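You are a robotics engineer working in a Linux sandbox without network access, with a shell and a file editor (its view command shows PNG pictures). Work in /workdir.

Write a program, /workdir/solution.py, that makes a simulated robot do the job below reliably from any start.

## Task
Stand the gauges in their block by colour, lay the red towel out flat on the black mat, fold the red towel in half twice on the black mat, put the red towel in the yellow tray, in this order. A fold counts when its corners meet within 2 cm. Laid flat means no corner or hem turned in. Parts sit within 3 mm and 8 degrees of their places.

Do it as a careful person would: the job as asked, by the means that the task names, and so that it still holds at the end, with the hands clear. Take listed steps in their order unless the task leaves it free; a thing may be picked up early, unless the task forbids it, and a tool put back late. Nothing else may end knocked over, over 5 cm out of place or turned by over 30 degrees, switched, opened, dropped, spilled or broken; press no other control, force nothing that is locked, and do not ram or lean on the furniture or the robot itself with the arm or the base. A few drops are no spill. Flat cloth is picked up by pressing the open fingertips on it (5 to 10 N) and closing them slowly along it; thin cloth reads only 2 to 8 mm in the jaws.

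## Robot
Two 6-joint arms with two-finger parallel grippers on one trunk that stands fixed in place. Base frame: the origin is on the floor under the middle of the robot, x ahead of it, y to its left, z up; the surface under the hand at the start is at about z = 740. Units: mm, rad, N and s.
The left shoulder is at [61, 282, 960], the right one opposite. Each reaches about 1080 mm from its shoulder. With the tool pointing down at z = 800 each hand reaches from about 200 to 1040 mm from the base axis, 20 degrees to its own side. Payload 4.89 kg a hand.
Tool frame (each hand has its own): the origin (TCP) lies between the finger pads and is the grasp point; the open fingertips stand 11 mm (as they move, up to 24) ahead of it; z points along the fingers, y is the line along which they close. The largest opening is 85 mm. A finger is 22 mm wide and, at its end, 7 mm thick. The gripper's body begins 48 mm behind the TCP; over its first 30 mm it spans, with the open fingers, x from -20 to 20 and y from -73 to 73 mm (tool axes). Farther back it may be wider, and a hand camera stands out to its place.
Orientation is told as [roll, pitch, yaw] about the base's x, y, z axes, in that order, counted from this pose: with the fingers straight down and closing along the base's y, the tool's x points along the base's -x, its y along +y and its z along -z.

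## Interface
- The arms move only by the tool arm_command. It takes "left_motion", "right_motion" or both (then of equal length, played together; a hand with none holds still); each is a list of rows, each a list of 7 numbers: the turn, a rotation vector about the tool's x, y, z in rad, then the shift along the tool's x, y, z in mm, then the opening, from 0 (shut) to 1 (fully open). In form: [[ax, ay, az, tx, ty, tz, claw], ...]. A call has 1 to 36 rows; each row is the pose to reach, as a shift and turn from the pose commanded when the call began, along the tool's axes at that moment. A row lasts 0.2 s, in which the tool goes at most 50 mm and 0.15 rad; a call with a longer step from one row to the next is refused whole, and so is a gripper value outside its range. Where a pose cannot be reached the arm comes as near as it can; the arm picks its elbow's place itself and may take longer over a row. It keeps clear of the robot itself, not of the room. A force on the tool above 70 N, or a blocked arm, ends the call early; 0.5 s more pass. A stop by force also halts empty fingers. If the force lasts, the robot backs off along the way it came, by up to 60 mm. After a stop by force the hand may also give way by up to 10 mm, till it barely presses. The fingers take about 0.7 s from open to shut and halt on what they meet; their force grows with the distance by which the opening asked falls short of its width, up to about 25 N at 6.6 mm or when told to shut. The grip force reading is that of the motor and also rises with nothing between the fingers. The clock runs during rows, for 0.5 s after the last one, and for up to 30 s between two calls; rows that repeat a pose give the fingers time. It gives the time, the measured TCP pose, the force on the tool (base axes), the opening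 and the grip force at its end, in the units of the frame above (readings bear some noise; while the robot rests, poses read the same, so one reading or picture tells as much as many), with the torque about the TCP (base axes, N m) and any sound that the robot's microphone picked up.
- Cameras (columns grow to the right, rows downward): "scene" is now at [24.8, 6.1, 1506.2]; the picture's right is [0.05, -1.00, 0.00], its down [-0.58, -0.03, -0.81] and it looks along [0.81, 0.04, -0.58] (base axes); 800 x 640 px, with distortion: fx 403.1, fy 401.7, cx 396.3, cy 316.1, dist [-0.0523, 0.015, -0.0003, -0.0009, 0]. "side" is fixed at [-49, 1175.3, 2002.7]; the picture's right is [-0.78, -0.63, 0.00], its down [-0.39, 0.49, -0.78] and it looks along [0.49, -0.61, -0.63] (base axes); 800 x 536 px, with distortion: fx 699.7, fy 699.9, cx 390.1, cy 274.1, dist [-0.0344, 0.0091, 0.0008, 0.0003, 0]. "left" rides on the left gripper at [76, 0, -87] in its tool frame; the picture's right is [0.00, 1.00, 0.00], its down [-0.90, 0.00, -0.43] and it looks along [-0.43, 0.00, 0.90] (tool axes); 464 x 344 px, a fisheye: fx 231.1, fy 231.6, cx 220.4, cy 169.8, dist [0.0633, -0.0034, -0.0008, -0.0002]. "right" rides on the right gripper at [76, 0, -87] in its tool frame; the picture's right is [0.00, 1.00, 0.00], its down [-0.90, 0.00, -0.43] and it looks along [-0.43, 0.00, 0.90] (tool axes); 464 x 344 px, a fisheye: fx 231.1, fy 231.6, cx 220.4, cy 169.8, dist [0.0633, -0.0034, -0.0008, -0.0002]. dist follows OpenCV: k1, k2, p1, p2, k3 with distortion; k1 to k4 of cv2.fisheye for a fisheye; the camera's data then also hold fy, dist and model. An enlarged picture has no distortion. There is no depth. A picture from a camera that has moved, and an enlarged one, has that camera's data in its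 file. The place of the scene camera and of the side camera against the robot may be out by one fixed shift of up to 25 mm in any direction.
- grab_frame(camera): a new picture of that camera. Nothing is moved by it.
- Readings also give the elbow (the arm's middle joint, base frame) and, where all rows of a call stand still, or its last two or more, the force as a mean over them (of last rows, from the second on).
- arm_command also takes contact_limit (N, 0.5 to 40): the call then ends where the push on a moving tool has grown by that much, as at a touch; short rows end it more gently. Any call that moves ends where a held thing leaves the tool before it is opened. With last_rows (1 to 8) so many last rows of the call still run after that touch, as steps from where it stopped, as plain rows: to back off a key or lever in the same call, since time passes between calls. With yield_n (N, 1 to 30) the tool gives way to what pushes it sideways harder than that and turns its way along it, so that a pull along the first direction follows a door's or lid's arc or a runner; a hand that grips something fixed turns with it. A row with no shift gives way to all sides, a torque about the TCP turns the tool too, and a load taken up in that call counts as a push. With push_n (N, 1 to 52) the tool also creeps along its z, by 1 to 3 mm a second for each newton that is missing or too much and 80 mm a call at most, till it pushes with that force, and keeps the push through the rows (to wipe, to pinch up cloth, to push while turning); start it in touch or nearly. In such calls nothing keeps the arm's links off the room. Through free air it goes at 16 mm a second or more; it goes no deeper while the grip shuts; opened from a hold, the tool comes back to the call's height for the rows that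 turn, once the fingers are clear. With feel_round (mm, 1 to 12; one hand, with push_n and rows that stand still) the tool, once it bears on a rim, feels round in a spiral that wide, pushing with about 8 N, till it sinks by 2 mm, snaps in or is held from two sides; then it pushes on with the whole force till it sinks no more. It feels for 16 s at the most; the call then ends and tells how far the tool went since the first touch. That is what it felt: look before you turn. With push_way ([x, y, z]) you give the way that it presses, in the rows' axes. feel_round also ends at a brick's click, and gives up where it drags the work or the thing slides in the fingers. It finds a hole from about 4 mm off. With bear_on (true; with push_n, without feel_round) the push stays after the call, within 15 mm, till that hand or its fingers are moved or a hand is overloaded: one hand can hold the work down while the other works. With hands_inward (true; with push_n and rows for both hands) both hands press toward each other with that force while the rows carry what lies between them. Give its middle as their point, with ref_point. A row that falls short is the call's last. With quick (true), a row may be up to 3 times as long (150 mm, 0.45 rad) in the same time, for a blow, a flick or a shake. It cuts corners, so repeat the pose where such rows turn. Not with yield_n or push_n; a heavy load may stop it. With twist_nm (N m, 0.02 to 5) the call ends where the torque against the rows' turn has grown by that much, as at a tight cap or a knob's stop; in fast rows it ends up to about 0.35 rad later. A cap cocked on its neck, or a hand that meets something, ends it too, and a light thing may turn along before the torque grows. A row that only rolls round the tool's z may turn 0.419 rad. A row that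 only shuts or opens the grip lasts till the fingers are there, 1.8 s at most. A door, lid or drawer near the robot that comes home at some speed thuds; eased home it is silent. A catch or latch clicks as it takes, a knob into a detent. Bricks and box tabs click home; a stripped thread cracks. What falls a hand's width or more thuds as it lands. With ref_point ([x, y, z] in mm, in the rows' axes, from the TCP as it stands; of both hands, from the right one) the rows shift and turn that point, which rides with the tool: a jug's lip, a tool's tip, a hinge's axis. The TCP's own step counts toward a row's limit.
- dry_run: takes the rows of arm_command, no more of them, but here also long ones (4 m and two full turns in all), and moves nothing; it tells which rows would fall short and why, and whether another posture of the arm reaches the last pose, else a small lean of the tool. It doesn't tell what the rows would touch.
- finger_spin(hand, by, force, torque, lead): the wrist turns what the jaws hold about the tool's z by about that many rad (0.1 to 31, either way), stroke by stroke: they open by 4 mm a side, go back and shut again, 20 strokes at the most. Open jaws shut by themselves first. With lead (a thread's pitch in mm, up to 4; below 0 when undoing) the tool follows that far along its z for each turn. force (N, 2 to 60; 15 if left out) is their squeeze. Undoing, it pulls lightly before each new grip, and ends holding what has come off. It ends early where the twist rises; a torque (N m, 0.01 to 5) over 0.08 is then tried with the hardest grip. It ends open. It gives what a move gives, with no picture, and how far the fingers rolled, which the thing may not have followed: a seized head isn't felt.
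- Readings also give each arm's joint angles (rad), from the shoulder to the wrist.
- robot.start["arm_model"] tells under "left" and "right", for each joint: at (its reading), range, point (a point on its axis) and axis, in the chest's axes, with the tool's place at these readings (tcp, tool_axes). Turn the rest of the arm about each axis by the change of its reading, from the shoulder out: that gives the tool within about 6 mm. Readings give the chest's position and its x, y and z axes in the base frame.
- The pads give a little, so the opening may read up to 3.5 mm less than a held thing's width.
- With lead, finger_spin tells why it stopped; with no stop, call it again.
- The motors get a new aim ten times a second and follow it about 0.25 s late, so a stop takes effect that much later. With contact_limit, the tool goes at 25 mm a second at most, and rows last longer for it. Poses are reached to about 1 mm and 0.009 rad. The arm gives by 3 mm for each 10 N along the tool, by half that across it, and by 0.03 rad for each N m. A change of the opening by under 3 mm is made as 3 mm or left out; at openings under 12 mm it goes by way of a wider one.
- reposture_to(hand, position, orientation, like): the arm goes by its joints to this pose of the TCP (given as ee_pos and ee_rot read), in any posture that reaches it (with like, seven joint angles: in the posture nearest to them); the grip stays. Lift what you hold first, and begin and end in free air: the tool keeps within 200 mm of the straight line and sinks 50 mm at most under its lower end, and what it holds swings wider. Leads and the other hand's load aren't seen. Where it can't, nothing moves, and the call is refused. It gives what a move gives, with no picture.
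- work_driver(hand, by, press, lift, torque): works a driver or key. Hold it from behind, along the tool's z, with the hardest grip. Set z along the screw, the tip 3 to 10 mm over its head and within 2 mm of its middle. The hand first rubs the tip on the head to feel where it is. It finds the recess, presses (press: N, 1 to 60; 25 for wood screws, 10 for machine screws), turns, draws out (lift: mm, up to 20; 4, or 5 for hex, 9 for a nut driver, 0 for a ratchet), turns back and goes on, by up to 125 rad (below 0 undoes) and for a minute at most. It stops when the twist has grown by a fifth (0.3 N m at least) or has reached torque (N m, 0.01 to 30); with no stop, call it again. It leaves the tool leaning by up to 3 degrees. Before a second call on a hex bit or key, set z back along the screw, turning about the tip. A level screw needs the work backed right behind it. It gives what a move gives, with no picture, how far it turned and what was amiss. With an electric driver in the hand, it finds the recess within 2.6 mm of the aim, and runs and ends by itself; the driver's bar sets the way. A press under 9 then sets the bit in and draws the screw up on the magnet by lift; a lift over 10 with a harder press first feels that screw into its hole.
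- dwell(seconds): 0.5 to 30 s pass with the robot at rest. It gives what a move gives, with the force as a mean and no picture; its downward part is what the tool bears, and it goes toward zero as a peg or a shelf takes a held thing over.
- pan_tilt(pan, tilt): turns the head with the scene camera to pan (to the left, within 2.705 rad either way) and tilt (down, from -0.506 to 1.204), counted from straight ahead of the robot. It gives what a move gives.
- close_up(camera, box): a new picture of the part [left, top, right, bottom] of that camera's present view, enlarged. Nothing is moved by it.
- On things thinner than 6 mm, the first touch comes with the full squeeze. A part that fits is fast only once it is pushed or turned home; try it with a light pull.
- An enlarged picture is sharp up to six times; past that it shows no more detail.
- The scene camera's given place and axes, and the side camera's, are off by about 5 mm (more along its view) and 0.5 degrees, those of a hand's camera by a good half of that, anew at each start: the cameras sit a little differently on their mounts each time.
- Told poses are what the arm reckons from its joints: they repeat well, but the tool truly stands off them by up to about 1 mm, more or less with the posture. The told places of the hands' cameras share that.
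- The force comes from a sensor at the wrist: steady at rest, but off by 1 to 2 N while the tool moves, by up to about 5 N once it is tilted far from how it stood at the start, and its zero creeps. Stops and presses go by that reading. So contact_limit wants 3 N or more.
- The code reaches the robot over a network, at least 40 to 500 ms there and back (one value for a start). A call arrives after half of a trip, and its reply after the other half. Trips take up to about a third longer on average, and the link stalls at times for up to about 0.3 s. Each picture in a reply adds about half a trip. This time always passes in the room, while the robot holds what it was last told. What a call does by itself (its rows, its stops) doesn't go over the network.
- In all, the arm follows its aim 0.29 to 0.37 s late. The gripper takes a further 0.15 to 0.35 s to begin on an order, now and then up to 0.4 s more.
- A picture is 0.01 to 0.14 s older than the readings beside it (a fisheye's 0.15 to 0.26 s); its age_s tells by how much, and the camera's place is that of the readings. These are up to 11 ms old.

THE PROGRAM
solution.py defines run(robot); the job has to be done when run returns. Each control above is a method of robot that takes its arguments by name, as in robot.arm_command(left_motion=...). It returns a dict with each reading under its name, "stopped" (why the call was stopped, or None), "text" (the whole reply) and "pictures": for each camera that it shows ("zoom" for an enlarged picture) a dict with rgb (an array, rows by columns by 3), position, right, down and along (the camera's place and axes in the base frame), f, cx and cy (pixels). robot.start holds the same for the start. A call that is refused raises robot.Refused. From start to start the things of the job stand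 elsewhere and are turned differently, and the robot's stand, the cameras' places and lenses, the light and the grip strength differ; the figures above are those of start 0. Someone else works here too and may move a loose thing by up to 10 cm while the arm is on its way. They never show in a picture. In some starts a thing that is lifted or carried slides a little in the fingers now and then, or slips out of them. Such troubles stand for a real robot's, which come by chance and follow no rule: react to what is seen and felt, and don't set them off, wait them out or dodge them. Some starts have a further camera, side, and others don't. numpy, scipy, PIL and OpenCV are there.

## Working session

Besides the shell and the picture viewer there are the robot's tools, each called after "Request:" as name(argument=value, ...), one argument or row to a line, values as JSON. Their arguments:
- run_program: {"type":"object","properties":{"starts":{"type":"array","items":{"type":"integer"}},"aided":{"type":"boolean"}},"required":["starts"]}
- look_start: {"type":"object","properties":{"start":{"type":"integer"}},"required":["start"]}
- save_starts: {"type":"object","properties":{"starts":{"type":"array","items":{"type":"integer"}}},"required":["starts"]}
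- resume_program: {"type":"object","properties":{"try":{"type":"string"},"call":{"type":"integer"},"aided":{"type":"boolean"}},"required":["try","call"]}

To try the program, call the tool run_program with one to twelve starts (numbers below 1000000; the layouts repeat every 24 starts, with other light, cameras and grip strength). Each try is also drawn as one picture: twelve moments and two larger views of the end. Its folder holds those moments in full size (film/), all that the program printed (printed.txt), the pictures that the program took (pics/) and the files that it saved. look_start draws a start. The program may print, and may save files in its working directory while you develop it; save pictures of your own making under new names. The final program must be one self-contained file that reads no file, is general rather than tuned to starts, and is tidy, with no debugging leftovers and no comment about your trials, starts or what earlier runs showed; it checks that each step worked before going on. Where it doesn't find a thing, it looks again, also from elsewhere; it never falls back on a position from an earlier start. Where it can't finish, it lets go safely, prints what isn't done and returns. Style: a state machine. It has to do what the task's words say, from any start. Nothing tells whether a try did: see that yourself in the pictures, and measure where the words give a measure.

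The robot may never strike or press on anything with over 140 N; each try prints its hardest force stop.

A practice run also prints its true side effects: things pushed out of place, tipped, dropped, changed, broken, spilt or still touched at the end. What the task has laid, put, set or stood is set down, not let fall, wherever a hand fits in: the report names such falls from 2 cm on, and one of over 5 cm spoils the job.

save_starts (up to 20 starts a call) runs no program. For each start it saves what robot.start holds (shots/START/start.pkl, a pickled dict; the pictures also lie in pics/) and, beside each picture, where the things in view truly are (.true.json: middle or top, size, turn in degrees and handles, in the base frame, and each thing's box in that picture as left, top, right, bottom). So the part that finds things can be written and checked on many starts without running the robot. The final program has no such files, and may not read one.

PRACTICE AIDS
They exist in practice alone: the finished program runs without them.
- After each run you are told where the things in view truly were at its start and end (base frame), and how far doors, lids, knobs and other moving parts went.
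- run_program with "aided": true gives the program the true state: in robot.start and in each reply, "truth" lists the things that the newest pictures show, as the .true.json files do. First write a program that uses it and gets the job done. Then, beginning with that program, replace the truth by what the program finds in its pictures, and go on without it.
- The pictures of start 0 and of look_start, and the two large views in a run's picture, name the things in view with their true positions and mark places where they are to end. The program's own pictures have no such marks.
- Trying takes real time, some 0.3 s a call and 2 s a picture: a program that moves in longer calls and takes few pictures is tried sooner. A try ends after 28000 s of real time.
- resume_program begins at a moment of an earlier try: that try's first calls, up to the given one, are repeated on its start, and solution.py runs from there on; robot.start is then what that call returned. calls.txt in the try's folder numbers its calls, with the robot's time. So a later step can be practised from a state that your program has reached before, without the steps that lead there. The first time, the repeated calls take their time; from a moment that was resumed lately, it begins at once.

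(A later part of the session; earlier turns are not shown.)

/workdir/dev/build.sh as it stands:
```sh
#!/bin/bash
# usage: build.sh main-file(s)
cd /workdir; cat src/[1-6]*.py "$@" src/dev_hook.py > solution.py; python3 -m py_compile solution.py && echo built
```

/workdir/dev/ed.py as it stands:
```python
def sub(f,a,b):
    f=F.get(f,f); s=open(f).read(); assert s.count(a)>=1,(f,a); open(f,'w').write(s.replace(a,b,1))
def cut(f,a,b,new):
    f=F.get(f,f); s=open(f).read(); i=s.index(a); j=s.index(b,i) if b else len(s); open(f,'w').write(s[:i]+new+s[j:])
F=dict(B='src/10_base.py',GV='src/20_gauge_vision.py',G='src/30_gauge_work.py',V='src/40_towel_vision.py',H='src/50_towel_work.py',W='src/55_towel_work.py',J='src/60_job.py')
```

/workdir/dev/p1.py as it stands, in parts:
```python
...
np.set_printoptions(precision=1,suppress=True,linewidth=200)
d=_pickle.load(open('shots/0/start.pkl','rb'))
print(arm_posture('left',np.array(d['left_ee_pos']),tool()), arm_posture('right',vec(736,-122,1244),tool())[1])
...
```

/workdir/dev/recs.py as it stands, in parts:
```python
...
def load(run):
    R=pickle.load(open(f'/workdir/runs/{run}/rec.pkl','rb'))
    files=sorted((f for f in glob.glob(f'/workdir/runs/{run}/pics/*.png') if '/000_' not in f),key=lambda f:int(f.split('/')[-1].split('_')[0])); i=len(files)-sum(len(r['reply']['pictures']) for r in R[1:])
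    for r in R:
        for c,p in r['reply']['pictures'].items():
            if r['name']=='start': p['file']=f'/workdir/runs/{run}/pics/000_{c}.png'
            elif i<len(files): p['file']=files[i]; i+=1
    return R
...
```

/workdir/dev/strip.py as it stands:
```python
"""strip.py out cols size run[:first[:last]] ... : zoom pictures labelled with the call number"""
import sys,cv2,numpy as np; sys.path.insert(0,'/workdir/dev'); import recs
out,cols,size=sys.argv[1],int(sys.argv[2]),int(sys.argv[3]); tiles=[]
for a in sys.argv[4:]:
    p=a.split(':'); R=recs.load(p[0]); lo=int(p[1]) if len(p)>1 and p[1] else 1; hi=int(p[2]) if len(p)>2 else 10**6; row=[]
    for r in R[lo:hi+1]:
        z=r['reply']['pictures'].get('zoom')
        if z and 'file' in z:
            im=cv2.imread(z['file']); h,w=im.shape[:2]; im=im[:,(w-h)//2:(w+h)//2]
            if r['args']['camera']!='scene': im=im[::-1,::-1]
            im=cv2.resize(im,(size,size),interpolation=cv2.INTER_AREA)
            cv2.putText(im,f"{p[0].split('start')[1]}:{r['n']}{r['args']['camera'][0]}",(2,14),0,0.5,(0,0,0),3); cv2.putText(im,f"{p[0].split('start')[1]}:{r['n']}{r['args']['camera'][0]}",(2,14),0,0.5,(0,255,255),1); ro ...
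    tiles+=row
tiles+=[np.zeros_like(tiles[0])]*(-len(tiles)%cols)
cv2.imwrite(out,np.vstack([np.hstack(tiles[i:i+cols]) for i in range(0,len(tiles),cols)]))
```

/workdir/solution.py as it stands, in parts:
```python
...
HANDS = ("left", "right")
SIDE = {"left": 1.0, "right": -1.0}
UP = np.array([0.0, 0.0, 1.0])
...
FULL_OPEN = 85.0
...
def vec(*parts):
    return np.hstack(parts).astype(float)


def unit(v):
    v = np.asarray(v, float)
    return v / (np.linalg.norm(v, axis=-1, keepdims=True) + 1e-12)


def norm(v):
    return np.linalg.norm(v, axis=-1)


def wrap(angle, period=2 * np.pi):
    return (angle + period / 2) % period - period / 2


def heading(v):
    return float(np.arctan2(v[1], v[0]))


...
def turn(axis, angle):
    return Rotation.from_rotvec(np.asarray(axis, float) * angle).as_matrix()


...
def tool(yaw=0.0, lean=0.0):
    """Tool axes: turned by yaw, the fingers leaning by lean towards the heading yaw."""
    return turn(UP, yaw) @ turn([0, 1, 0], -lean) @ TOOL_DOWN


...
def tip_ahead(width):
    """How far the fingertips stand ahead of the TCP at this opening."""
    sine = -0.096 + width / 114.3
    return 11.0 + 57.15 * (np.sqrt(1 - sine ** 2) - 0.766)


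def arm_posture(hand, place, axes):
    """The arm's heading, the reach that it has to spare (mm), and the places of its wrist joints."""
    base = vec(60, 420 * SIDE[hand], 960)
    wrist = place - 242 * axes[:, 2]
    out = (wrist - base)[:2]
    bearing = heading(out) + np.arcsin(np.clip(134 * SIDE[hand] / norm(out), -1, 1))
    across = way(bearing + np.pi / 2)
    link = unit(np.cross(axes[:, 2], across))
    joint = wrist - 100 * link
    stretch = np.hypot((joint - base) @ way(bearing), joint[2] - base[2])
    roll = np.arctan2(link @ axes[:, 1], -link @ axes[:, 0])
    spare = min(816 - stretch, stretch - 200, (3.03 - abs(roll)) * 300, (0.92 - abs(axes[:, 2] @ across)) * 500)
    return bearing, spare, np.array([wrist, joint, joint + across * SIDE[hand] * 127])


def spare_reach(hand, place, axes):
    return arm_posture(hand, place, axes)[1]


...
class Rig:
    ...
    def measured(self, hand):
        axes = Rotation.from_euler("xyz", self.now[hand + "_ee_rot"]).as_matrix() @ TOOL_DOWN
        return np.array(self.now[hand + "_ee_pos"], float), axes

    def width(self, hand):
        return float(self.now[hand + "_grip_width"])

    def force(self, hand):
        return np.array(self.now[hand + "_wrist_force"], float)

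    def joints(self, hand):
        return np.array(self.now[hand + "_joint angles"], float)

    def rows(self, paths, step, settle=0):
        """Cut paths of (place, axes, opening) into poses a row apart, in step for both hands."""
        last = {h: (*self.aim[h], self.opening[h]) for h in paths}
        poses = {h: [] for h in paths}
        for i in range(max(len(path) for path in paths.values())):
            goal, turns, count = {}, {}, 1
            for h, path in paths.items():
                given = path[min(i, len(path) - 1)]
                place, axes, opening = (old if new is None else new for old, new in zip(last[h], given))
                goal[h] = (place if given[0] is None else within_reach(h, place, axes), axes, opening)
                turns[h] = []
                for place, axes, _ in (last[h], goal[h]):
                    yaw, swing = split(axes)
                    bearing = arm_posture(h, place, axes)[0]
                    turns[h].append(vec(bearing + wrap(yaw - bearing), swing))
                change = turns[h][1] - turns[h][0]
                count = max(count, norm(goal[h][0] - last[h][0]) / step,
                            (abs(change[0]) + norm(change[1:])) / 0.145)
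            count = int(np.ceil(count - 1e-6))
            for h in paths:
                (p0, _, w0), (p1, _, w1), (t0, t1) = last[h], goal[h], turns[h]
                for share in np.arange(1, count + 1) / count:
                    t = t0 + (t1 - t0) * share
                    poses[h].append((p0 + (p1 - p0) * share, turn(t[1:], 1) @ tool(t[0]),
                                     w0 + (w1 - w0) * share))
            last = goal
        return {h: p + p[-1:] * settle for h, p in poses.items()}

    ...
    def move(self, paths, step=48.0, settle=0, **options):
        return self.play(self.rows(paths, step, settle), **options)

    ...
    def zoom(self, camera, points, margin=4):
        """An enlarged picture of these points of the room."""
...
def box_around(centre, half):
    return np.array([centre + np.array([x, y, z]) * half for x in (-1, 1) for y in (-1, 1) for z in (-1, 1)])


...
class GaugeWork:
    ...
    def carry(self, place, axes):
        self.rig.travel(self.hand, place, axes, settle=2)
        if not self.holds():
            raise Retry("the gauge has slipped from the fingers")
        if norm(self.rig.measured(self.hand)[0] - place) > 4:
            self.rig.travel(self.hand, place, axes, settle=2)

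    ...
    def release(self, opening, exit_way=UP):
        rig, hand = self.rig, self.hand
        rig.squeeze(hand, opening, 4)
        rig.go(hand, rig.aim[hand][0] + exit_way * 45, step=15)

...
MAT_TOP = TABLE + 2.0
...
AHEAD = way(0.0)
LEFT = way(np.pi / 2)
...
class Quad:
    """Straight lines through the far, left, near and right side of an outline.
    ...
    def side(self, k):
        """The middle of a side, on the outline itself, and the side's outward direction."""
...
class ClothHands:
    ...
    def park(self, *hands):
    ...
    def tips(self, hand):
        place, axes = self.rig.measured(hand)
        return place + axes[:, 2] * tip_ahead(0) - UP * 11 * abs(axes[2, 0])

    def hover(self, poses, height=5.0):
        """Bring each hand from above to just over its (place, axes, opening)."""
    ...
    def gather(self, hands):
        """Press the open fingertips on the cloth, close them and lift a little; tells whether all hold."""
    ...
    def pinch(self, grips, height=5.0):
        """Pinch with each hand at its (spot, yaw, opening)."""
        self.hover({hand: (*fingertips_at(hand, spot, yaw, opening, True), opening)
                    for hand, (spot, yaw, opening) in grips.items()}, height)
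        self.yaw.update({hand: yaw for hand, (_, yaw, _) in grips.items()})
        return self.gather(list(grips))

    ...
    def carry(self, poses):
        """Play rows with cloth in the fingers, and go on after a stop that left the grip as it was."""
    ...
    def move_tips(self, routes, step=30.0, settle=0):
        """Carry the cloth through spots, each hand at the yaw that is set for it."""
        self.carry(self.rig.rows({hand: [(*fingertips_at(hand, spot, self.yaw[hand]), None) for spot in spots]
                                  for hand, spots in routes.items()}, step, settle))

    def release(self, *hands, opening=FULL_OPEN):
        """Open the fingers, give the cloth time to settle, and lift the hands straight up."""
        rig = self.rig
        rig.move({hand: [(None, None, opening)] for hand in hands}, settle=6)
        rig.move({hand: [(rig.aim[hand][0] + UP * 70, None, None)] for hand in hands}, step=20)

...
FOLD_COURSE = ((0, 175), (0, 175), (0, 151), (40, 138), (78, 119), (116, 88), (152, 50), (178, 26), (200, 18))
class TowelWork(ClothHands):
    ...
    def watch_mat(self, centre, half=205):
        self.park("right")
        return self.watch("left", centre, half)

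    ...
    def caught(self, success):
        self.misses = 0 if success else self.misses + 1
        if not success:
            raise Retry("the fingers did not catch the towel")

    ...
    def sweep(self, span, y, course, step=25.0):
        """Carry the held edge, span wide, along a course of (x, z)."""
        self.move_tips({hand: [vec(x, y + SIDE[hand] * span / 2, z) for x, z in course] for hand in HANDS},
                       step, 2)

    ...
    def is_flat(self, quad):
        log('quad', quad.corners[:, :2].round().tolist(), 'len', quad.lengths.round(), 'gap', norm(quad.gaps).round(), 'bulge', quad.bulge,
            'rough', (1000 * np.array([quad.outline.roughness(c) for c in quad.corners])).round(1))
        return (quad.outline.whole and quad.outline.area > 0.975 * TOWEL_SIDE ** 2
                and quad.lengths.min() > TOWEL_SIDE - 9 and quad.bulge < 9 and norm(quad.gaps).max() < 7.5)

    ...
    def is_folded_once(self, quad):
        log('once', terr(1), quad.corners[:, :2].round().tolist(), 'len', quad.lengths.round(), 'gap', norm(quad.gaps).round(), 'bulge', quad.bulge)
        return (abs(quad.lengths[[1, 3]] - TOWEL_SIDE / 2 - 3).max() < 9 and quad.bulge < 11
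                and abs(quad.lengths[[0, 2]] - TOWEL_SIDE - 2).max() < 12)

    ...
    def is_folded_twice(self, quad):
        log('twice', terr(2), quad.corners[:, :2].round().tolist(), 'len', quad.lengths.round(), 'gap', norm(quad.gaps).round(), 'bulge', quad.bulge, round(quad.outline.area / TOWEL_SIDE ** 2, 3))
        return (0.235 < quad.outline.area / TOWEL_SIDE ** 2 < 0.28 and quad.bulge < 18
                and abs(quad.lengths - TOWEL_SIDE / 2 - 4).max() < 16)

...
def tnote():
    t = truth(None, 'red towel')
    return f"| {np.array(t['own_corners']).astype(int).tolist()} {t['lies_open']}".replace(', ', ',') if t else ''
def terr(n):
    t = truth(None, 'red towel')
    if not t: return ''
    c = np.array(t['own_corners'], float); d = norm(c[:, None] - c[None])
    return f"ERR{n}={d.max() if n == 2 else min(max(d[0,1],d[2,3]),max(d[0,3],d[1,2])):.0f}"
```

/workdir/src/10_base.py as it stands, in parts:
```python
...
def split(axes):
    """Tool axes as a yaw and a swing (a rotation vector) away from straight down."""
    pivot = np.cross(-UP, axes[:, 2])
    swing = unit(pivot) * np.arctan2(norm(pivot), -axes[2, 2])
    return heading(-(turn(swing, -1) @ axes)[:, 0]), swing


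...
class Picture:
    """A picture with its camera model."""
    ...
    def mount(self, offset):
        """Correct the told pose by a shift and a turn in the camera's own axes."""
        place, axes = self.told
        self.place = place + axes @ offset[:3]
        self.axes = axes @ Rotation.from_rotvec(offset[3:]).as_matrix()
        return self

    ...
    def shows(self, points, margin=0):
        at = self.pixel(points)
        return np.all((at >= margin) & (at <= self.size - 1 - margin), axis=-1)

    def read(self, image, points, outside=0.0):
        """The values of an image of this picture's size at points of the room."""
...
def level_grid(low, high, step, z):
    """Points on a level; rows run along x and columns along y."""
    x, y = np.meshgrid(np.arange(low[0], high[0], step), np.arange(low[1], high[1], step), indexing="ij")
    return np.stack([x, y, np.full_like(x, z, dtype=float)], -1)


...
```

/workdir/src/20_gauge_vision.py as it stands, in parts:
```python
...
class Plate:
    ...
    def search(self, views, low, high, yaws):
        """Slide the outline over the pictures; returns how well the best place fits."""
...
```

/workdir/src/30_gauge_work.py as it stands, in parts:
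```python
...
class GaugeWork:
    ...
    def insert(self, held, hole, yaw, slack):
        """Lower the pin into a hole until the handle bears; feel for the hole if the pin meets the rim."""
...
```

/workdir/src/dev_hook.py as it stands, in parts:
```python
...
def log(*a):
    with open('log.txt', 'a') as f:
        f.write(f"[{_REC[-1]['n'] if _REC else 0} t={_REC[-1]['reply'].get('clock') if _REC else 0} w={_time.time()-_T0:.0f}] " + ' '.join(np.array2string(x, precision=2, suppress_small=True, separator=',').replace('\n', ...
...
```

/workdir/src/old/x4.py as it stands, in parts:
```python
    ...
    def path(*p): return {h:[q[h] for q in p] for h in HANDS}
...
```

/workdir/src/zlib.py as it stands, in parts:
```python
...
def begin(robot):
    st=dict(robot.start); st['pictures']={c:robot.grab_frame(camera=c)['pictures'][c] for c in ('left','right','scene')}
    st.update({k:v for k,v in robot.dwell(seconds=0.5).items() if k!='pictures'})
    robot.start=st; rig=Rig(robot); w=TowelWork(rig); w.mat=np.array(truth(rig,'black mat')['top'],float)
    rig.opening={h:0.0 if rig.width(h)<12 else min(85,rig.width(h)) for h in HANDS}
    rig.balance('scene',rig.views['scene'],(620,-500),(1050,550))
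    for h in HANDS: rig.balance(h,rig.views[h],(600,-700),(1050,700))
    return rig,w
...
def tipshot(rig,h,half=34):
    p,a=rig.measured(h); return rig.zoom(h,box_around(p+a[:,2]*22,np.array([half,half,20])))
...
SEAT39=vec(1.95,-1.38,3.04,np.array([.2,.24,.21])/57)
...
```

View /workdir/dev/v.png

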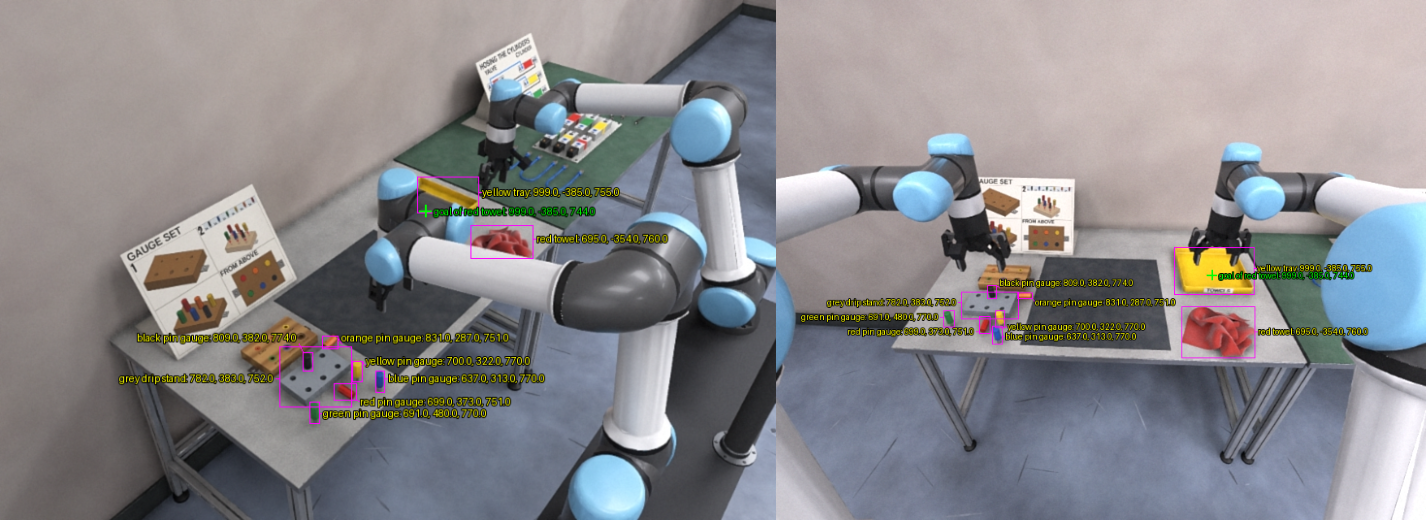

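```bash
cd /workdir; cat dev/recs.py; cat > dev/e1.py <<'E'
import sys,re,glob,numpy as np; sys.path.insert(0,'/workdir'); sys.path.insert(0,'/workdir/dev')
import recs, solution as S, cv2
for run in sorted(glob.glob('runs/031_start*')):
    name=run.split('/')[1]; R=recs.load(name); L=open(run+'/log.txt').read()
    seat=np.array(eval(re.search(r'seat (\[.*?\])',L).group(1)))/[1,1,1,57,57,57]
    my=float(re.search(r"'top': \[850.0, (.*?),",L).group(1)); out=[]
    for r in R:
        z=r['reply']['pictures'].get('zoom')
        if not z or 'file' not in z or r['args']['camera']!='left': continue
        z=dict(z); z['rgb']=cv2.imread(z['file'])[:,:,::-1]; v=S.Picture(z).mount(seat)
        g=S.level_grid((560,my-120),(650,my+120),0.5,740)
        if not v.shows(g).all(): continue
        p=np.median(v.read(v.rgb.sum(2).astype(np.float32),g),axis=1); d=np.gradient(p)
        out.append((round(560+0.5*d[:110].argmax(),1),round(615+0.5*d[110:].argmin(),1),int(v.place[0]),int(v.place[2])))
    print(name,my,out[:5])
E
python3 dev/e1.py
```

```text
import pickle,glob,sys,cv2,numpy as np
def load(run):
    R=pickle.load(open(f'/workdir/runs/{run}/rec.pkl','rb'))
    files=sorted((f for f in glob.glob(f'/workdir/runs/{run}/pics/*.png') if '/000_' not in f),key=lambda f:int(f.split('/')[-1].split('_')[0])); i=len(files)-sum(len(r['reply']['pictures']) for r in R[1:])
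    for r in R:
        for c,p in r['reply']['pictures'].items():
            if r['name']=='start': p['file']=f'/workdir/runs/{run}/pics/000_{c}.png'
            elif i<len(files): p['file']=files[i]; i+=1
    return R
def pic(r,Picture,c=None):
    p=dict(r['reply']['pictures'][c] if c else next(iter(r['reply']['pictures'].values())))
    p['rgb']=cv2.imread(p['file'])[...,::-1].copy() if p.get('rgb') is None else cv2.imdecode(p['rgb'],1)
    return Picture(p)
def things(r):
    t=r['reply'].get('truth') or []
    t=t.get('things',[]) if isinstance(t,dict) else t
    return {x['name']:x for x in t}
031_start29 -20.0 [(np.float64(600.5), np.float64(629.0), 729, 1236), (np.float64(601.0), np.float64(630.5), 671, 1127), (np.float64(601.5), np.float64(630.5), 671, 1127), (np.float64(601.5), np.float64(630.5), 671, 1127), (np.float64(601.0), np.float64(630.0), 693, 1127)]
031_start30 30.0 [(np.float64(600.0), np.float64(629.0), 738, 1241), (np.float64(600.0), np.float64(630.0), 668, 1131), (np.float64(599.5), np.float64(629.0), 689, 1131), (np.float64(599.5), np.float64(629.5), 690, 1152), (np.float64(600.0), np.float64(630.0), 666, 1132)]
031_start31 30.0 [(np.float64(601.0), np.float64(630.0), 699, 1244), (np.float64(600.5), np.float64(630.0), 668, 1135), (np.float64(600.0), np.float64(630.0), 670, 1135), (np.float64(600.0), np.float64(629.5), 690, 1154), (np.float64(600.0), np.float64(630.0), 669, 1135)]
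031_start33 30.0 [(np.float64(600.5), np.float64(631.0), 741, 1238), (np.float64(600.5), np.float64(630.5), 671, 1129), (np.float64(600.5), np.float64(630.5), 671, 1129), (np.float64(600.0), np.float64(630.0), 671, 1128), (np.float64(601.0), np.float64(630.5), 690, 1128)]
031_start34 30.0 [(np.float64(603.5), np.float64(633.0), 724, 1232), (np.float64(602.5), np.float64(632.0), 672, 1123), (np.float64(603.0), np.float64(632.5), 694, 1123), (np.float64(603.0), np.float64(632.5), 695, 1142), (np.float64(602.5), np.float64(632.0), 680, 1054)]
031_start36 -20.0 [(np.float64(600.0), np.float64(630.0), 699, 1241), (np.float64(600.5), np.float64(630.0), 669, 1132), (np.float64(600.0), np.float64(630.0), 670, 1132), (np.float64(600.5), np.float64(629.5), 689, 1132), (np.float64(600.5), np.float64(630.0), 691, 1151)]
031_start39 30.0 [(np.float64(600.0), np.float64(630.0), 708, 1234), (np.float64(600.0), np.float64(629.5), 670, 1125), (np.float64(600.5), np.float64(630.0), 690, 1125), (np.float64(600.0), np.float64(629.5), 692, 1145), (np.float64(600.0), np.float64(629.5), 679, 1057)]
031_start41 30.0 [(np.float64(601.0), np.float64(630.5), 739, 1232), (np.float64(601.0), np.float64(631.0), 672, 1122), (np.float64(601.5), np.float64(631.0), 673, 1122), (np.float64(601.0), np.float64(631.0), 673, 1122), (np.float64(601.0), np.float64(630.5), 693, 1122)]
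031_start43 80.0 [(np.float64(601.0), np.float64(630.5), 738, 1240), (np.float64(601.0), np.float64(630.5), 667, 1130), (np.float64(601.0), np.float64(630.5), 667, 1130), (np.float64(602.0), np.float64(631.5), 668, 1130), (np.float64(601.0), np.float64(631.0), 688, 1130)]
031_start44 30.0 [(np.float64(601.0), np.float64(631.0), 736, 1240), (np.float64(601.0), np.float64(631.0), 670, 1130), (np.float64(601.0), np.float64(630.5), 691, 1130), (np.float64(601.0), np.float64(630.5), 692, 1150), (np.float64(601.0), np.float64(630.5), 705, 1150)]
031_start45 -20.0 [(np.float64(599.5), np.float64(629.5), 701, 1242), (np.float64(599.5), np.float64(629.0), 670, 1133), (np.float64(599.5), np.float64(629.0), 671, 1133), (np.float64(599.0), np.float64(628.5), 671, 1134), (np.float64(599.5), np.float64(629.0), 690, 1133)]
031_start47 30.0 [(np.float64(599.5), np.float64(630.0), 695, 1239), (np.float64(600.0), np.float64(630.0), 668, 1130), (np.float64(600.0), np.float64(630.0), 668, 1130), (np.float64(599.5), np.float64(629.5), 687, 1130), (np.float64(600.0), np.float64(630.0), 686, 1149)]
```

```bash
cd /workdir; python3 - <<'E'
import pickle
s=pickle.load(open('shots/0/start.pkl','rb'))
for j in s['arm_model']['right']['joints'] if isinstance(s['arm_model']['right'],dict) and 'joints' in s['arm_model']['right'] else [s['arm_model']['right']]: print(j)
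exec(open('dev/ed.py').read())
sub(B,'''                    bearing = arm_posture(h, place, axes)[0]
                    turns[h].append(vec(bearing + wrap(yaw - bearing), swing))''','''                    winding = arm_posture(h, place, axes)[0]
                    turns[h].append(vec(winding + wrap(yaw - winding), swing))''')
sub(B,'''"""The arm's heading, the reach that it has to spare (mm), and the places of its wrist joints."""''','''"""How far the arm's joints wind the tool round, the reach to spare (mm), and the wrist joints' places."""''')
sub(B,"    return bearing, spare, np.array","    return bearing - roll, spare, np.array")
E
grep -n "arm_posture" src/[1-6]*.py
cat >> src/zlib.py <<'E'
EDGE=600.
def level_tool(roll):
    return turn(AHEAD,roll)@np.array([LEFT,UP,AHEAD]).T
def edge_fold(w,quad,over=26.):
    sides = dict(zip(HANDS, (quad.side(1), quad.side(3))))
    across = unit(sides["left"][0] - sides["right"][0])
    w.caught(w.pinch({hand: (middle - across * SIDE[hand] * 22, heading(-across * SIDE[hand]), 56.0) for hand, (middle, _) in sides.items()}, 3.0))
    span = norm(w.tips("left") - w.tips("right")) - 1
    w.move_tips({hand: [vec(w.tips(hand)[:2], 925)] for hand in HANDS}, 25)
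    w.yaw = {hand: -SIDE[hand] * np.pi / 2 for hand in HANDS}
    y=w.mat[1]
    w.sweep(span,y,[(EDGE+a,MAT_TOP+u) for a,u in ((-15,180),(-15,180),(-15,180),(-15,114),(0,110),(25,95),(55,68),(90,34),(144-over,18))])
    log('edge laid',tnote()); w.release(*HANDS)
    return w.watch_mat(vec(EDGE+70,y),160)
def edge_clamp(w,y,opening=70.):
    rig=w.rig; ax=level_tool(0); goal=vec(EDGE-5-tip_ahead(0),y,MAT_TOP)
    log('spare',spare_reach('right',goal,ax))
    rig.move({'right':[(vec(540,y-100,900),ax,opening),(vec(540,y,800),ax,None),(vec(540,y,MAT_TOP),ax,None)]},step=40,settle=2)
    log('before',rig.measured('right')[0],rig.force('right'),rig.joints('right'),np.array(rig.now['right_elbow']))
    r=rig.move({'right':[(goal,ax,None)]},step=8,settle=2); tipshot(rig,'right',50)
    rig.move({'right':[(None,None,opening*s) for s in vec(np.linspace(1,0,7)[1:],0,0,0)]})
    log('clamped',rig.measured('right')[0],rig.width('right'),rig.force('right'),tnote()); tipshot(rig,'right',50)
def edge_lay(w,y0,roll=1.42,shots=True,low=19):
    rig=w.rig; f=rig.aim['left'][0]+UP*(MAT_TOP-w.tips('left')[2]); n=rig.aim['right'][0].copy(); n[2]=MAT_TOP
    def rows(course,settle=1):
        w.carry(rig.rows({'left':[(f+vec(dx,dy,up),None,None) for dx,dy,up,r in course],'right':[(n+vec(dx,dy,max(up+4,low) if up<170 else up),level_tool(r),None) for dx,dy,up,r in course]},25,settle))
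        log('lay',course[-1],terr(2),rig.width('right'),rig.force('right'),tnote())
        if shots: p=rig.measured('right')[0]; rig.zoom('scene',box_around(vec(p[0]+90,p[1]+30,(MAT_TOP+p[2])/2),np.array([90,130,(p[2]-MAT_TOP)/2+20])))
    rows([(0,0,60,0),(40,0,180,0)],2); d=y0-n[1]
    C=[(72,d-along,up,roll*np.interp(along,(0,78,152,178),(0,.2,.8,1))) for along,up in FOLD_COURSE]
    rows(C[:4]); rows(C[4:7]); rows(C[7:]); tipshot(rig,'right',60)
    rig.move({'right':[(None,None,16.)],'left':[(None,None,FULL_OPEN)]},settle=6)
    rig.move({'right':[(rig.aim['right'][0]-AHEAD*60,None,None)],'left':[(rig.aim['left'][0]+UP*70,None,None)]},step=10,settle=1)
    log('released',terr(2),tnote()); tipshot(rig,'right',90)
    rig.move({'right':[(rig.aim['right'][0]+UP*150,None,None)]})
    w.park(*HANDS)
    q=Quad(w.watch_mat(vec(730,y0-135),140)); w.is_folded_twice(q); log(tnote()); return q
def edge_again(w,quad):
    rig=w.rig; crease=quad.side(0)[0]; y=(quad.side(1)[0][1]+quad.side(3)[0][1])/2
    w.park('left'); edge_clamp(w,y)
    w.hover({'left':(vec(crease[0]-13,y,MAT_TOP+4+tip_ahead(52)),tool(np.pi),52.)},3.)
    w.gather(['left'])
    return edge_lay(w,float(np.clip(140,w.mat[1]+50,w.mat[1]+165)))
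E
cat > src/z3.py <<'E'
def run(robot):
    rig,w=begin(robot); rig.seat['left']=SEAT39
    quad=Quad(w.watch_mat(vec(835,30),205)); w.is_flat(quad)
    quad=Quad(edge_fold(w,quad)); w.is_folded_once(quad)
    edge_again(w,quad)
E
dev/build.sh src/zlib.py src/z3.py; python3 - <<'E'
import sys; sys.path.insert(0,'/workdir')
from solution import *
for y in (-110,-70,30,130,180):
    print(y,[ (round(arm_posture('right',vec(571,y,742),level_tool(r))[0],2),round(spare_reach('right',vec(571,y,742),level_tool(r)))) for r in (0,.7,1.42)], round(spare_reach('left',vec(800,y,790),tool(np.pi))), round(spare_reach('left',vec(800,y,790),tool(0))),round(spare_reach('left',vec(800,y,950),tool(0))))
print(np.linalg.det(level_tool(0)),level_tool(1.57).round(2), split(level_tool(1.42)))
E
```

```text
{'at': [0.00995, 0.42377, 0.0, 1.40708, 1.83137, 1.57097, 0.00977], 'range': [[-2.96706, 2.96706], [-1.65806, 1.95477], [0.0, 0.0], [0.03491, 2.86234], [-1.15192, 4.76475], [-2.96706, 2.96706], [-3.05433, 3.05433]], 'point': [[60.0, -420.0, 0.0], [58.6, -282.0, 0.0], [58.6, -282.0, 0.0], [234.7, -411.2, 387.4], [613.5, -407.4, 286.6], [612.2, -280.5, 286.6], [712.3, -279.5, 186.7]], 'axis': [[0.0, 0.0, 1.0], [-0.01, 0.9999, 0.0], [0.0, 0.0, 0.0], [-0.01, 0.9999, 0.0], [0.01, -0.9999, 0.0], [-1.0, -0.01, -0.0006], [0.0006, -0.0002, -1.0]], 'slides': [False, False, False, False, False, False, False], 'tcp': [712.4, -279.5, 44.6], 'tool_axes': [[-1.0, -0.0002, -0.0006], [-0.0002, 1.0, -0.0002], [0.0006, -0.0002, -1.0]]}
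src/10_base.py:85:def arm_posture(hand, place, axes):
src/10_base.py:101:    return arm_posture(hand, place, axes)[1]
src/10_base.py:316:                    bearing = arm_posture(h, place, axes)[0]
src/30_gauge_work.py:144:        if min(points[:, 2].min() - 0.5, arm_posture(self.hand, place, axes)[2][:, 2].min() - 75) < TABLE:
built
-110 [(np.float64(0.52), 210), (np.float64(0.52), 210), (np.float64(0.52), 12)] 12 12 -17
-70 [(np.float64(0.61), 175), (np.float64(0.61), 175), (np.float64(0.61), 12)] 35 35 5
30 [(np.float64(0.77), 111), (np.float64(0.77), 111), (np.float64(0.77), 12)] 64 87 54
130 [(np.float64(0.9), 70), (np.float64(0.9), 70), (np.float64(0.9), 12)] 28 129 94
180 [(np.float64(0.94), 55), (np.float64(0.94), 55), (np.float64(0.94), 12)] 9 146 110
1.0 [[ 0.  0.  1.]
 [ 0. -1.  0.]
 [ 1.  0.  0.]] (-2.9907963267948965, array([ 0.        , -1.57079633,  0.        ]))Traceback (most recent call last):
  File "<stdin>", line 5, in <module>
NameError: name 'B' is not defined
```

```bash
cd /workdir; cat dev/ed.py; python3 - <<'E'
exec(open('dev/ed.py').read())
sub('B','''                    bearing = arm_posture(h, place, axes)[0]
                    turns[h].append(vec(bearing + wrap(yaw - bearing), swing))''','''                    winding = arm_posture(h, place, axes)[0]
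                    turns[h].append(vec(winding + wrap(yaw - winding), swing))''')
sub('B','''"""The arm's heading, the reach that it has to spare (mm), and the places of its wrist joints."""''','''"""How far the arm's joints wind the tool round, the reach to spare (mm), and the wrist joints' places."""''')
sub('B',"    return bearing, spare, np.array","    return bearing - roll, spare, np.array")
E
sed -i 's/tool(np.pi),52/tool(0),52/' src/zlib.py; dev/build.sh src/zlib.py src/z3.py; python3 - <<'E'
import sys; sys.path.insert(0,'/workdir')
from solution import *
for y in (-110,30,180):
    print(y,[ (round(float(arm_posture('right',vec(571,y,742),level_tool(r))[0]),2),round(split(level_tool(r))[0],2)) for r in (0,.7,1.42)])
E
```

```text
def sub(f,a,b):
    f=F.get(f,f); s=open(f).read(); assert s.count(a)>=1,(f,a); open(f,'w').write(s.replace(a,b,1))
def cut(f,a,b,new):
    f=F.get(f,f); s=open(f).read(); i=s.index(a); j=s.index(b,i) if b else len(s); open(f,'w').write(s[:i]+new+s[j:])
F=dict(B='src/10_base.py',GV='src/20_gauge_vision.py',G='src/30_gauge_work.py',V='src/40_towel_vision.py',H='src/50_towel_work.py',W='src/55_towel_work.py',J='src/60_job.py')
built
-110 [(-1.05, -1.57), (-1.75, -2.27), (-2.47, -2.99)]
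30 [(-0.8, -1.57), (-1.5, -2.27), (-2.22, -2.99)]
180 [(-0.63, -1.57), (-1.33, -2.27), (-2.05, -2.99)]
```

Request:
resume_program(
  try="031_start39",
  call=66,
  aided=true,
)

```text
start 39: the program ran to its end; ended at 282 s after 41 calls; force stops 0; side effects: none; picture: runs/034_start39/film.png
truly, at the start (base frame, mm): red pin gauge middle [695.0, 390.0, 750.0], turned -10.0 degrees; orange pin gauge middle [794.0, 289.0, 774.0], turned 66.0 degrees; yellow pin gauge middle [656.0, 305.0, 770.0], turned 142.0 degrees; green pin gauge middle [845.0, 394.0, 770.0], turned -7.0 degrees; blue pin gauge middle [666.0, 487.0, 770.0], turned -97.0 degrees; black pin gauge middle [807.0, 370.0, 774.0], turned -90.0 degrees; red towel middle [736.0, -324.0, 759.0], its own corners [[728.0, -344.0, 741.0], [739.0, -409.0, 754.0], [745.0, -402.0, 757.0], [690.0, -201.0, 741.0]], 25% lying open; black mat top [850.0, 30.0, 742.0], turned -90.0 degrees; towel tray top [1032.0, -359.0, 744.0], turned -93.0 degrees; grey drip stand middle [780.0, 370.0, 752.0], turned -90.0 degrees
truly, at the end (base frame, mm): red pin gauge middle [695.0, 390.0, 750.0], turned -10.0 degrees; orange pin gauge middle [794.0, 289.0, 774.0], turned 66.0 degrees; yellow pin gauge middle [656.0, 305.0, 770.0], turned 142.0 degrees; green pin gauge middle [845.0, 394.0, 770.0], turned -7.0 degrees; blue pin gauge middle [666.0, 487.0, 770.0], turned -97.0 degrees; black pin gauge middle [807.0, 370.0, 774.0], turned -90.0 degrees; red towel middle [724.0, 2.0, 749.0], its own corners [[658.0, 85.0, 743.0], [641.0, 81.0, 749.0], [638.0, 71.0, 745.0], [643.0, 42.0, 743.0]], 27% lying open; black mat top [850.0, 30.0, 742.0], turned -90.0 degrees; towel tray top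 [1032.0, -359.0, 744.0], turned -93.0 degrees; grey drip stand middle [780.0, 370.0, 752.0], turned -90.0 degrees
```

```bash
cd /workdir; sed -e 's/array//g' -e 's/  */ /g' runs/034_start39/log.txt | cut -c1-220 | head -24; python3 dev/strip.py dev/v.png 4 380 034_start39
```

```text
[6 t=None w=683] outline left 1.00 True | [[1006,-121,747],[989,195,743],[662,186,743],[679,-140,743]] 1.0
[6 t=None w=683] quad [[990.0, 199.0], [659.0, 190.0], [678.0, -141.0], [1006.0, -123.0]] len [322.,332.,331.,329.] gap [3.,6.,2.,2.] bulge 7.69 rough [10.3,10.3,11.1,10.4]
[9 t=202.3 w=749] pinched [('left', ([825., 172., 756.]), 2.4), ('right', ([ 843., -111., 753.]), 2.4)] | [[987,-125,747],[966,202,743],[679,184,743],[698,-140,743]] 0.91
[11 t=210.8 w=786] edge laid | [[595,-136,725],[584,192,729],[582,192,729],[589,-132,725]] 0.46
[16 t=None w=802] outline left 0.48 True | [[595,-136,725],[585,192,728],[583,192,728],[589,-132,725]] 0.5
[16 t=None w=802] once ERR1=7 [[740.0, 197.0], [584.0, 196.0], [584.0, -133.0], [743.0, -134.0]] len [331.,156.,329.,159.] gap [1.,8.,9.,2.] bulge 5.88
[17 t=226.9 w=805] spare 109.60
[18 t=233.7 w=810] before [539.8, 31.8,742.5] [0.1,0.2,0.4] [0.82,1.41,0. ,1.55,4.52,2.39,1.57] [ 340.9,-107.9,1027.9]
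[21 t=239.8 w=822] clamped [570.8, 31.9,742.5] 2.40 [-0.3,-0.2,-0.1] | [[590,-135,727],[583,190,728],[582,190,729],[586,-131,726]] 0.51
[25 t=252.3 w=870] pinched [('left', ([726., 32., 756.]), 2.0)] | [[592,-135,739],[585,189,735],[588,187,737],[593,-128,741]] 0.48
[26 t=255.3 w=884] lay (40, 0, 180, 0) ERR2=51 2.40 [-0.1,-0.3,-0.2] | [[622,15,777],[618,42,778],[626,47,781],[615,0,797]] 0.12
[28 t=258.4 w=898] lay (72, np.float64(68.00096061981957), 138, np.float64(0.14564102564102563)) ERR2=40 2.40 [0.2,0.2,0.2] | [[649,105,747],[650,115,743],[655,121,746],[647,83,756]] 0.12
[30 t=261.3 w=916] lay (72, np.float64(-43.999039380180434), 50, np.float64(1.136)) ERR2=75 2.40 [0.6,0. ,0.5] | [[658,96,745],[649,115,743],[646,117,743],[643,42,746]] 0.25
[32 t=263.1 w=929] lay (72, np.float64(-91.99903938018043), 18, np.float64(1.42)) ERR2=46 2.40 [0.9,0.3,0. ] | [[658,85,743],[642,81,749],[638,71,746],[643,42,743]] 0.25
[36 t=268.9 w=954] released ERR2=46 | [[658,85,743],[641,81,749],[638,71,745],[643,42,743]] 0.27
[41 t=None w=974] outline left 0.27 True | [[658,85,743],[641,81,749],[638,71,745],[643,42,743]] 0.27
[41 t=None w=974] twice ERR2=46 [[808.0, 93.0], [637.0, 85.0], [648.0, -87.0], [815.0, -76.0]] len [169.,172.,172.,167.] gap [2.,6.,3.,5.] bulge 4.80 0.27
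[41 t=None w=974] | [[658,85,743],[641,81,749],[638,71,745],[643,42,743]] 0.27
```

View /workdir/dev/v.png

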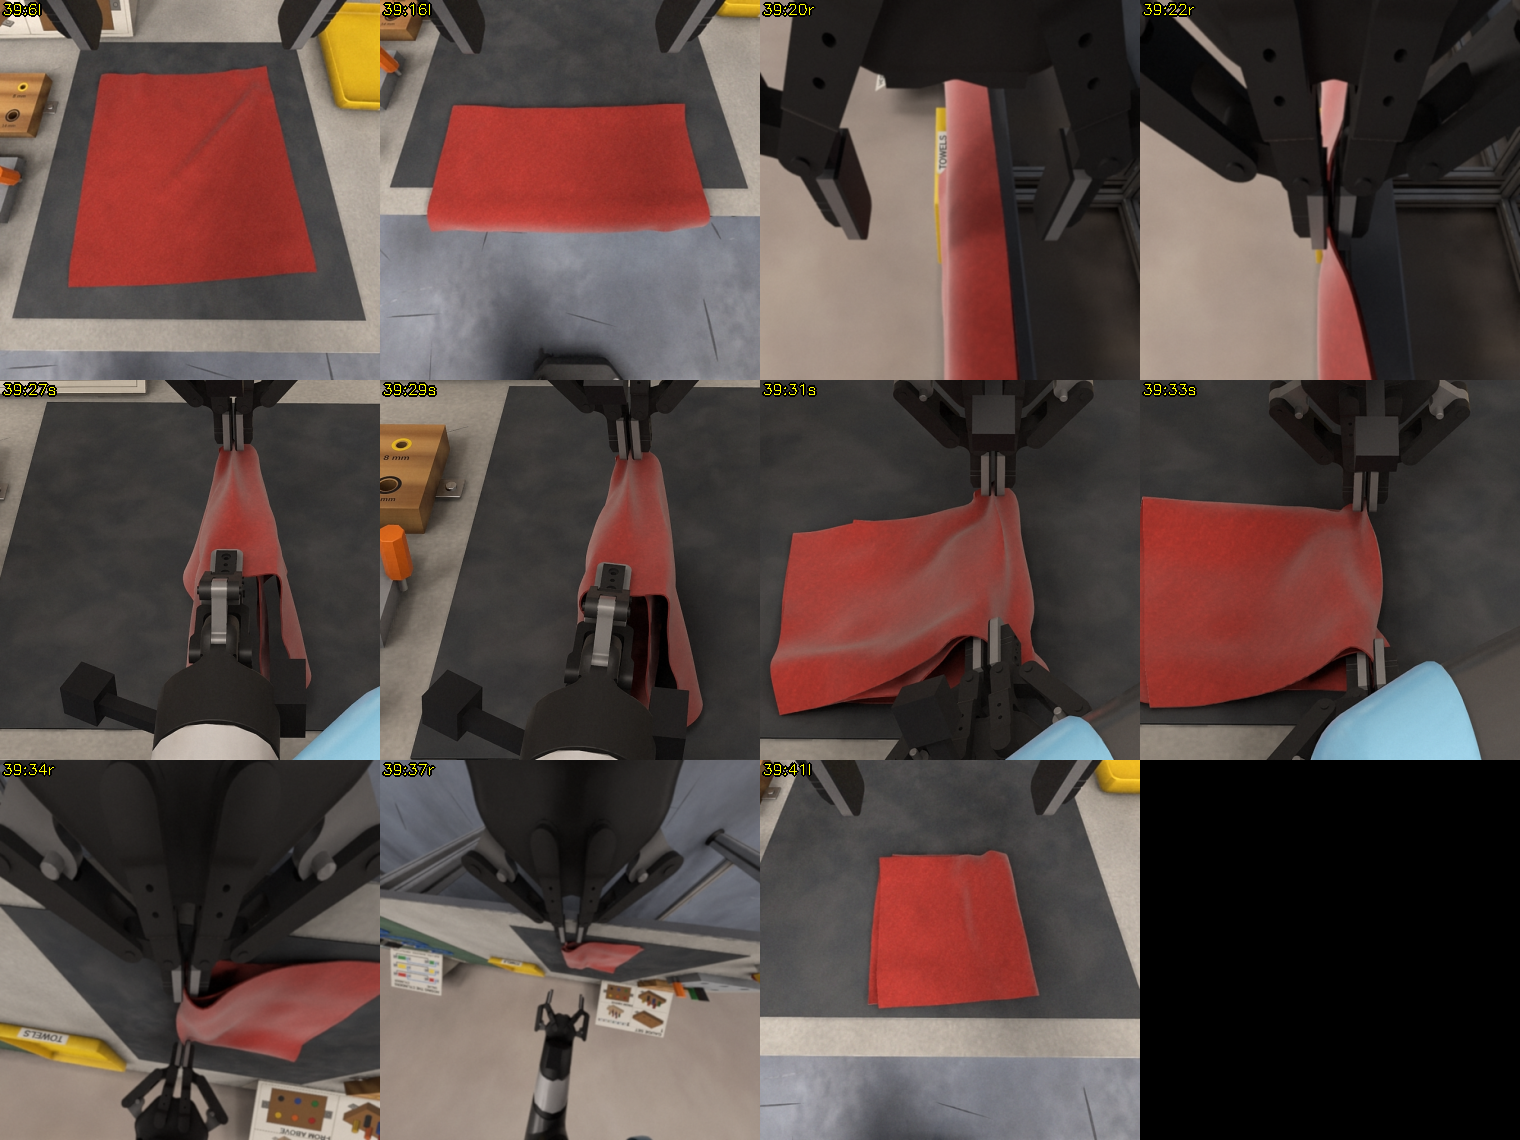

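```bash
cd /workdir
python3 - <<'E'
exec(open('dev/ed.py').read())
f='src/zlib.py'
sub(f,"def edge_fold(w,quad,over=26.):","def edge_fold(w,quad,over=20.):")
sub(f,"((-15,180),(-15,180),(-15,180),(-15,114),(0,110),(25,95),(55,68),(90,34),(144-over,18))","((-12,180),(-12,180),(-12,180),(-12,122),(4,118),(30,100),(62,70),(97,34),(142-over,18))")
sub(f,"EDGE-5-tip_ahead(0)","EDGE-4-tip_ahead(0)")
cut(f,"    C=[(72,d-along","    rig.move({'right':[(None,None,16.)]","""    C=[(72,d-along,up,roll*np.interp(up,(26,50,119,151),(1,.8,.2,0))) for along,up in LONG]
    rows(C[:4]); rows(C[4:5]); rows(C[5:7]); rows(C[7:])
""")
sub(f,"EDGE=600.","EDGE=600.; LONG=((0,175),(0,175),(0,151),(60,132),(150,112),(200,92),(250,60),(290,30),(330,18))")
sub(f,"float(np.clip(140,w.mat[1]+50,w.mat[1]+165))","220.")
sub(f,"vec(730,y0-135)","vec(730,y0-265)")
E
dev/build.sh src/zlib.py src/z3.py
```

```text
built
```

Request:
resume_program(
  try="031_start39",
  call=66,
  aided=true,
)

```text
start 39: the program ran to its end; ended at 281 s after 42 calls; force stops 0; side effects: none; picture: runs/035_start39/film.png
truly, at the start (base frame, mm): red pin gauge middle [695.0, 390.0, 750.0], turned -10.0 degrees; orange pin gauge middle [794.0, 289.0, 774.0], turned 66.0 degrees; yellow pin gauge middle [656.0, 305.0, 770.0], turned 142.0 degrees; green pin gauge middle [845.0, 394.0, 770.0], turned -7.0 degrees; blue pin gauge middle [666.0, 487.0, 770.0], turned -97.0 degrees; black pin gauge middle [807.0, 370.0, 774.0], turned -90.0 degrees; red towel middle [736.0, -324.0, 759.0], its own corners [[728.0, -344.0, 741.0], [739.0, -409.0, 754.0], [745.0, -402.0, 757.0], [690.0, -201.0, 741.0]], 25% lying open; black mat top [850.0, 30.0, 742.0], turned -90.0 degrees; towel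 tray top [1032.0, -359.0, 744.0], turned -93.0 degrees; grey drip stand middle [780.0, 370.0, 752.0], turned -90.0 degrees
truly, at the end (base frame, mm): red pin gauge middle [695.0, 390.0, 750.0], turned -10.0 degrees; orange pin gauge middle [794.0, 289.0, 774.0], turned 66.0 degrees; yellow pin gauge middle [656.0, 305.0, 770.0], turned 142.0 degrees; green pin gauge middle [845.0, 394.0, 770.0], turned -7.0 degrees; blue pin gauge middle [666.0, 487.0, 770.0], turned -97.0 degrees; black pin gauge middle [807.0, 370.0, 774.0], turned -90.0 degrees; red towel middle [730.0, -45.0, 748.0], its own corners [[665.0, 37.0, 746.0], [646.0, 29.0, 748.0], [648.0, 22.0, 748.0], [661.0, 33.0, 745.0]], 27% lying open; black mat top [850.0, 30.0, 742.0], turned -90.0 degrees; towel tray top [1032.0, -359.0, 744.0], turned -93.0 degrees
```

```bash
cd /workdir; cat > dev/z.sh <<'E'
#!/bin/bash
cd /workdir; sed -e 's/array//g' -e 's/np.float64(\([-0-9]*\)[.0-9]*)/\1/g' -e 's/  */ /g' -e 's/ t=[0-9.None]* w=[0-9]*//' runs/$1/log.txt | grep -v outline | cut -c1-200 | tail -n +${2:-1}; python3 dev/strip.py dev/v.png ${3:-4} ${4:-340} $1; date
E
chmod +x dev/z.sh; dev/z.sh 035_start39 3
```

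```text
[11] edge laid | [[588,-134,733],[587,193,737],[585,193,738],[586,-131,732]] 0.47
[16] once ERR1=4 [[748.0, 197.0], [585.0, 196.0], [586.0, -132.0], [747.0, -134.0]] len [332.,163.,328.,160.] gap [2.,6.,6.,2.] bulge 3.92
[17] spare 110.09
[18] before [539.6, 31.8,743.5] [ 0.2,-0.3, 0.4] [0.82,1.41,0. ,1.55,4.52,2.39,1.58] [ 341.1,-109. ,1031.1]
[21] clamped [571.2, 31.9,743.6] 2.40 [ 0. ,-0.4, 0.2] | [[589,-133,731],[587,193,736],[585,193,737],[586,-130,730]] 0.5
[25] pinched [('left', ([731., 32., 756.]), 2.0)] | [[595,-133,740],[591,193,744],[594,190,744],[596,-126,742]] 0.48
[26] lay (40, 0, 180, 0) ERR2=47 2.40 [ 0.1,-0.1,-0.4] | [[632,22,777],[624,38,778],[631,44,781],[623,0,796]] 0.13
[28] lay (72, 128, 132, 0) ERR2=69 2.40 [ 0.6,-0.1, 0.1] | [[659,184,746],[653,198,745],[658,201,743],[655,132,747]] 0.15
[30] lay (72, 38, 112, 0) ERR2=46 2.40 [ 0.3,-0.1,-0.2] | [[658,125,746],[643,145,745],[645,147,745],[648,101,744]] 0.17
[32] lay (72, -61, 60, 1) ERR2=21 2.40 [0.3,0. ,0.2] | [[662,92,743],[644,93,749],[645,94,750],[653,76,743]] 0.23
[34] lay (72, -141, 18, 1) ERR2=22 2.40 [ 0.8,-0.1, 0.2] | [[665,36,746],[646,29,749],[648,22,748],[661,33,745]] 0.25
[37] released ERR2=23 | [[665,37,746],[646,29,748],[648,22,748],[661,33,745]] 0.27
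[42] twice ERR2=23 [[825.0, 36.0], [646.0, 37.0], [647.0, -130.0], [817.0, -126.0]] len [163.,178.,167.,170.] gap [10., 6., 3., 5.] bulge 8.03 0.27
[42] | [[665,37,746],[646,29,748],[648,22,748],[661,33,745]] 0.27
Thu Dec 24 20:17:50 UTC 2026
```

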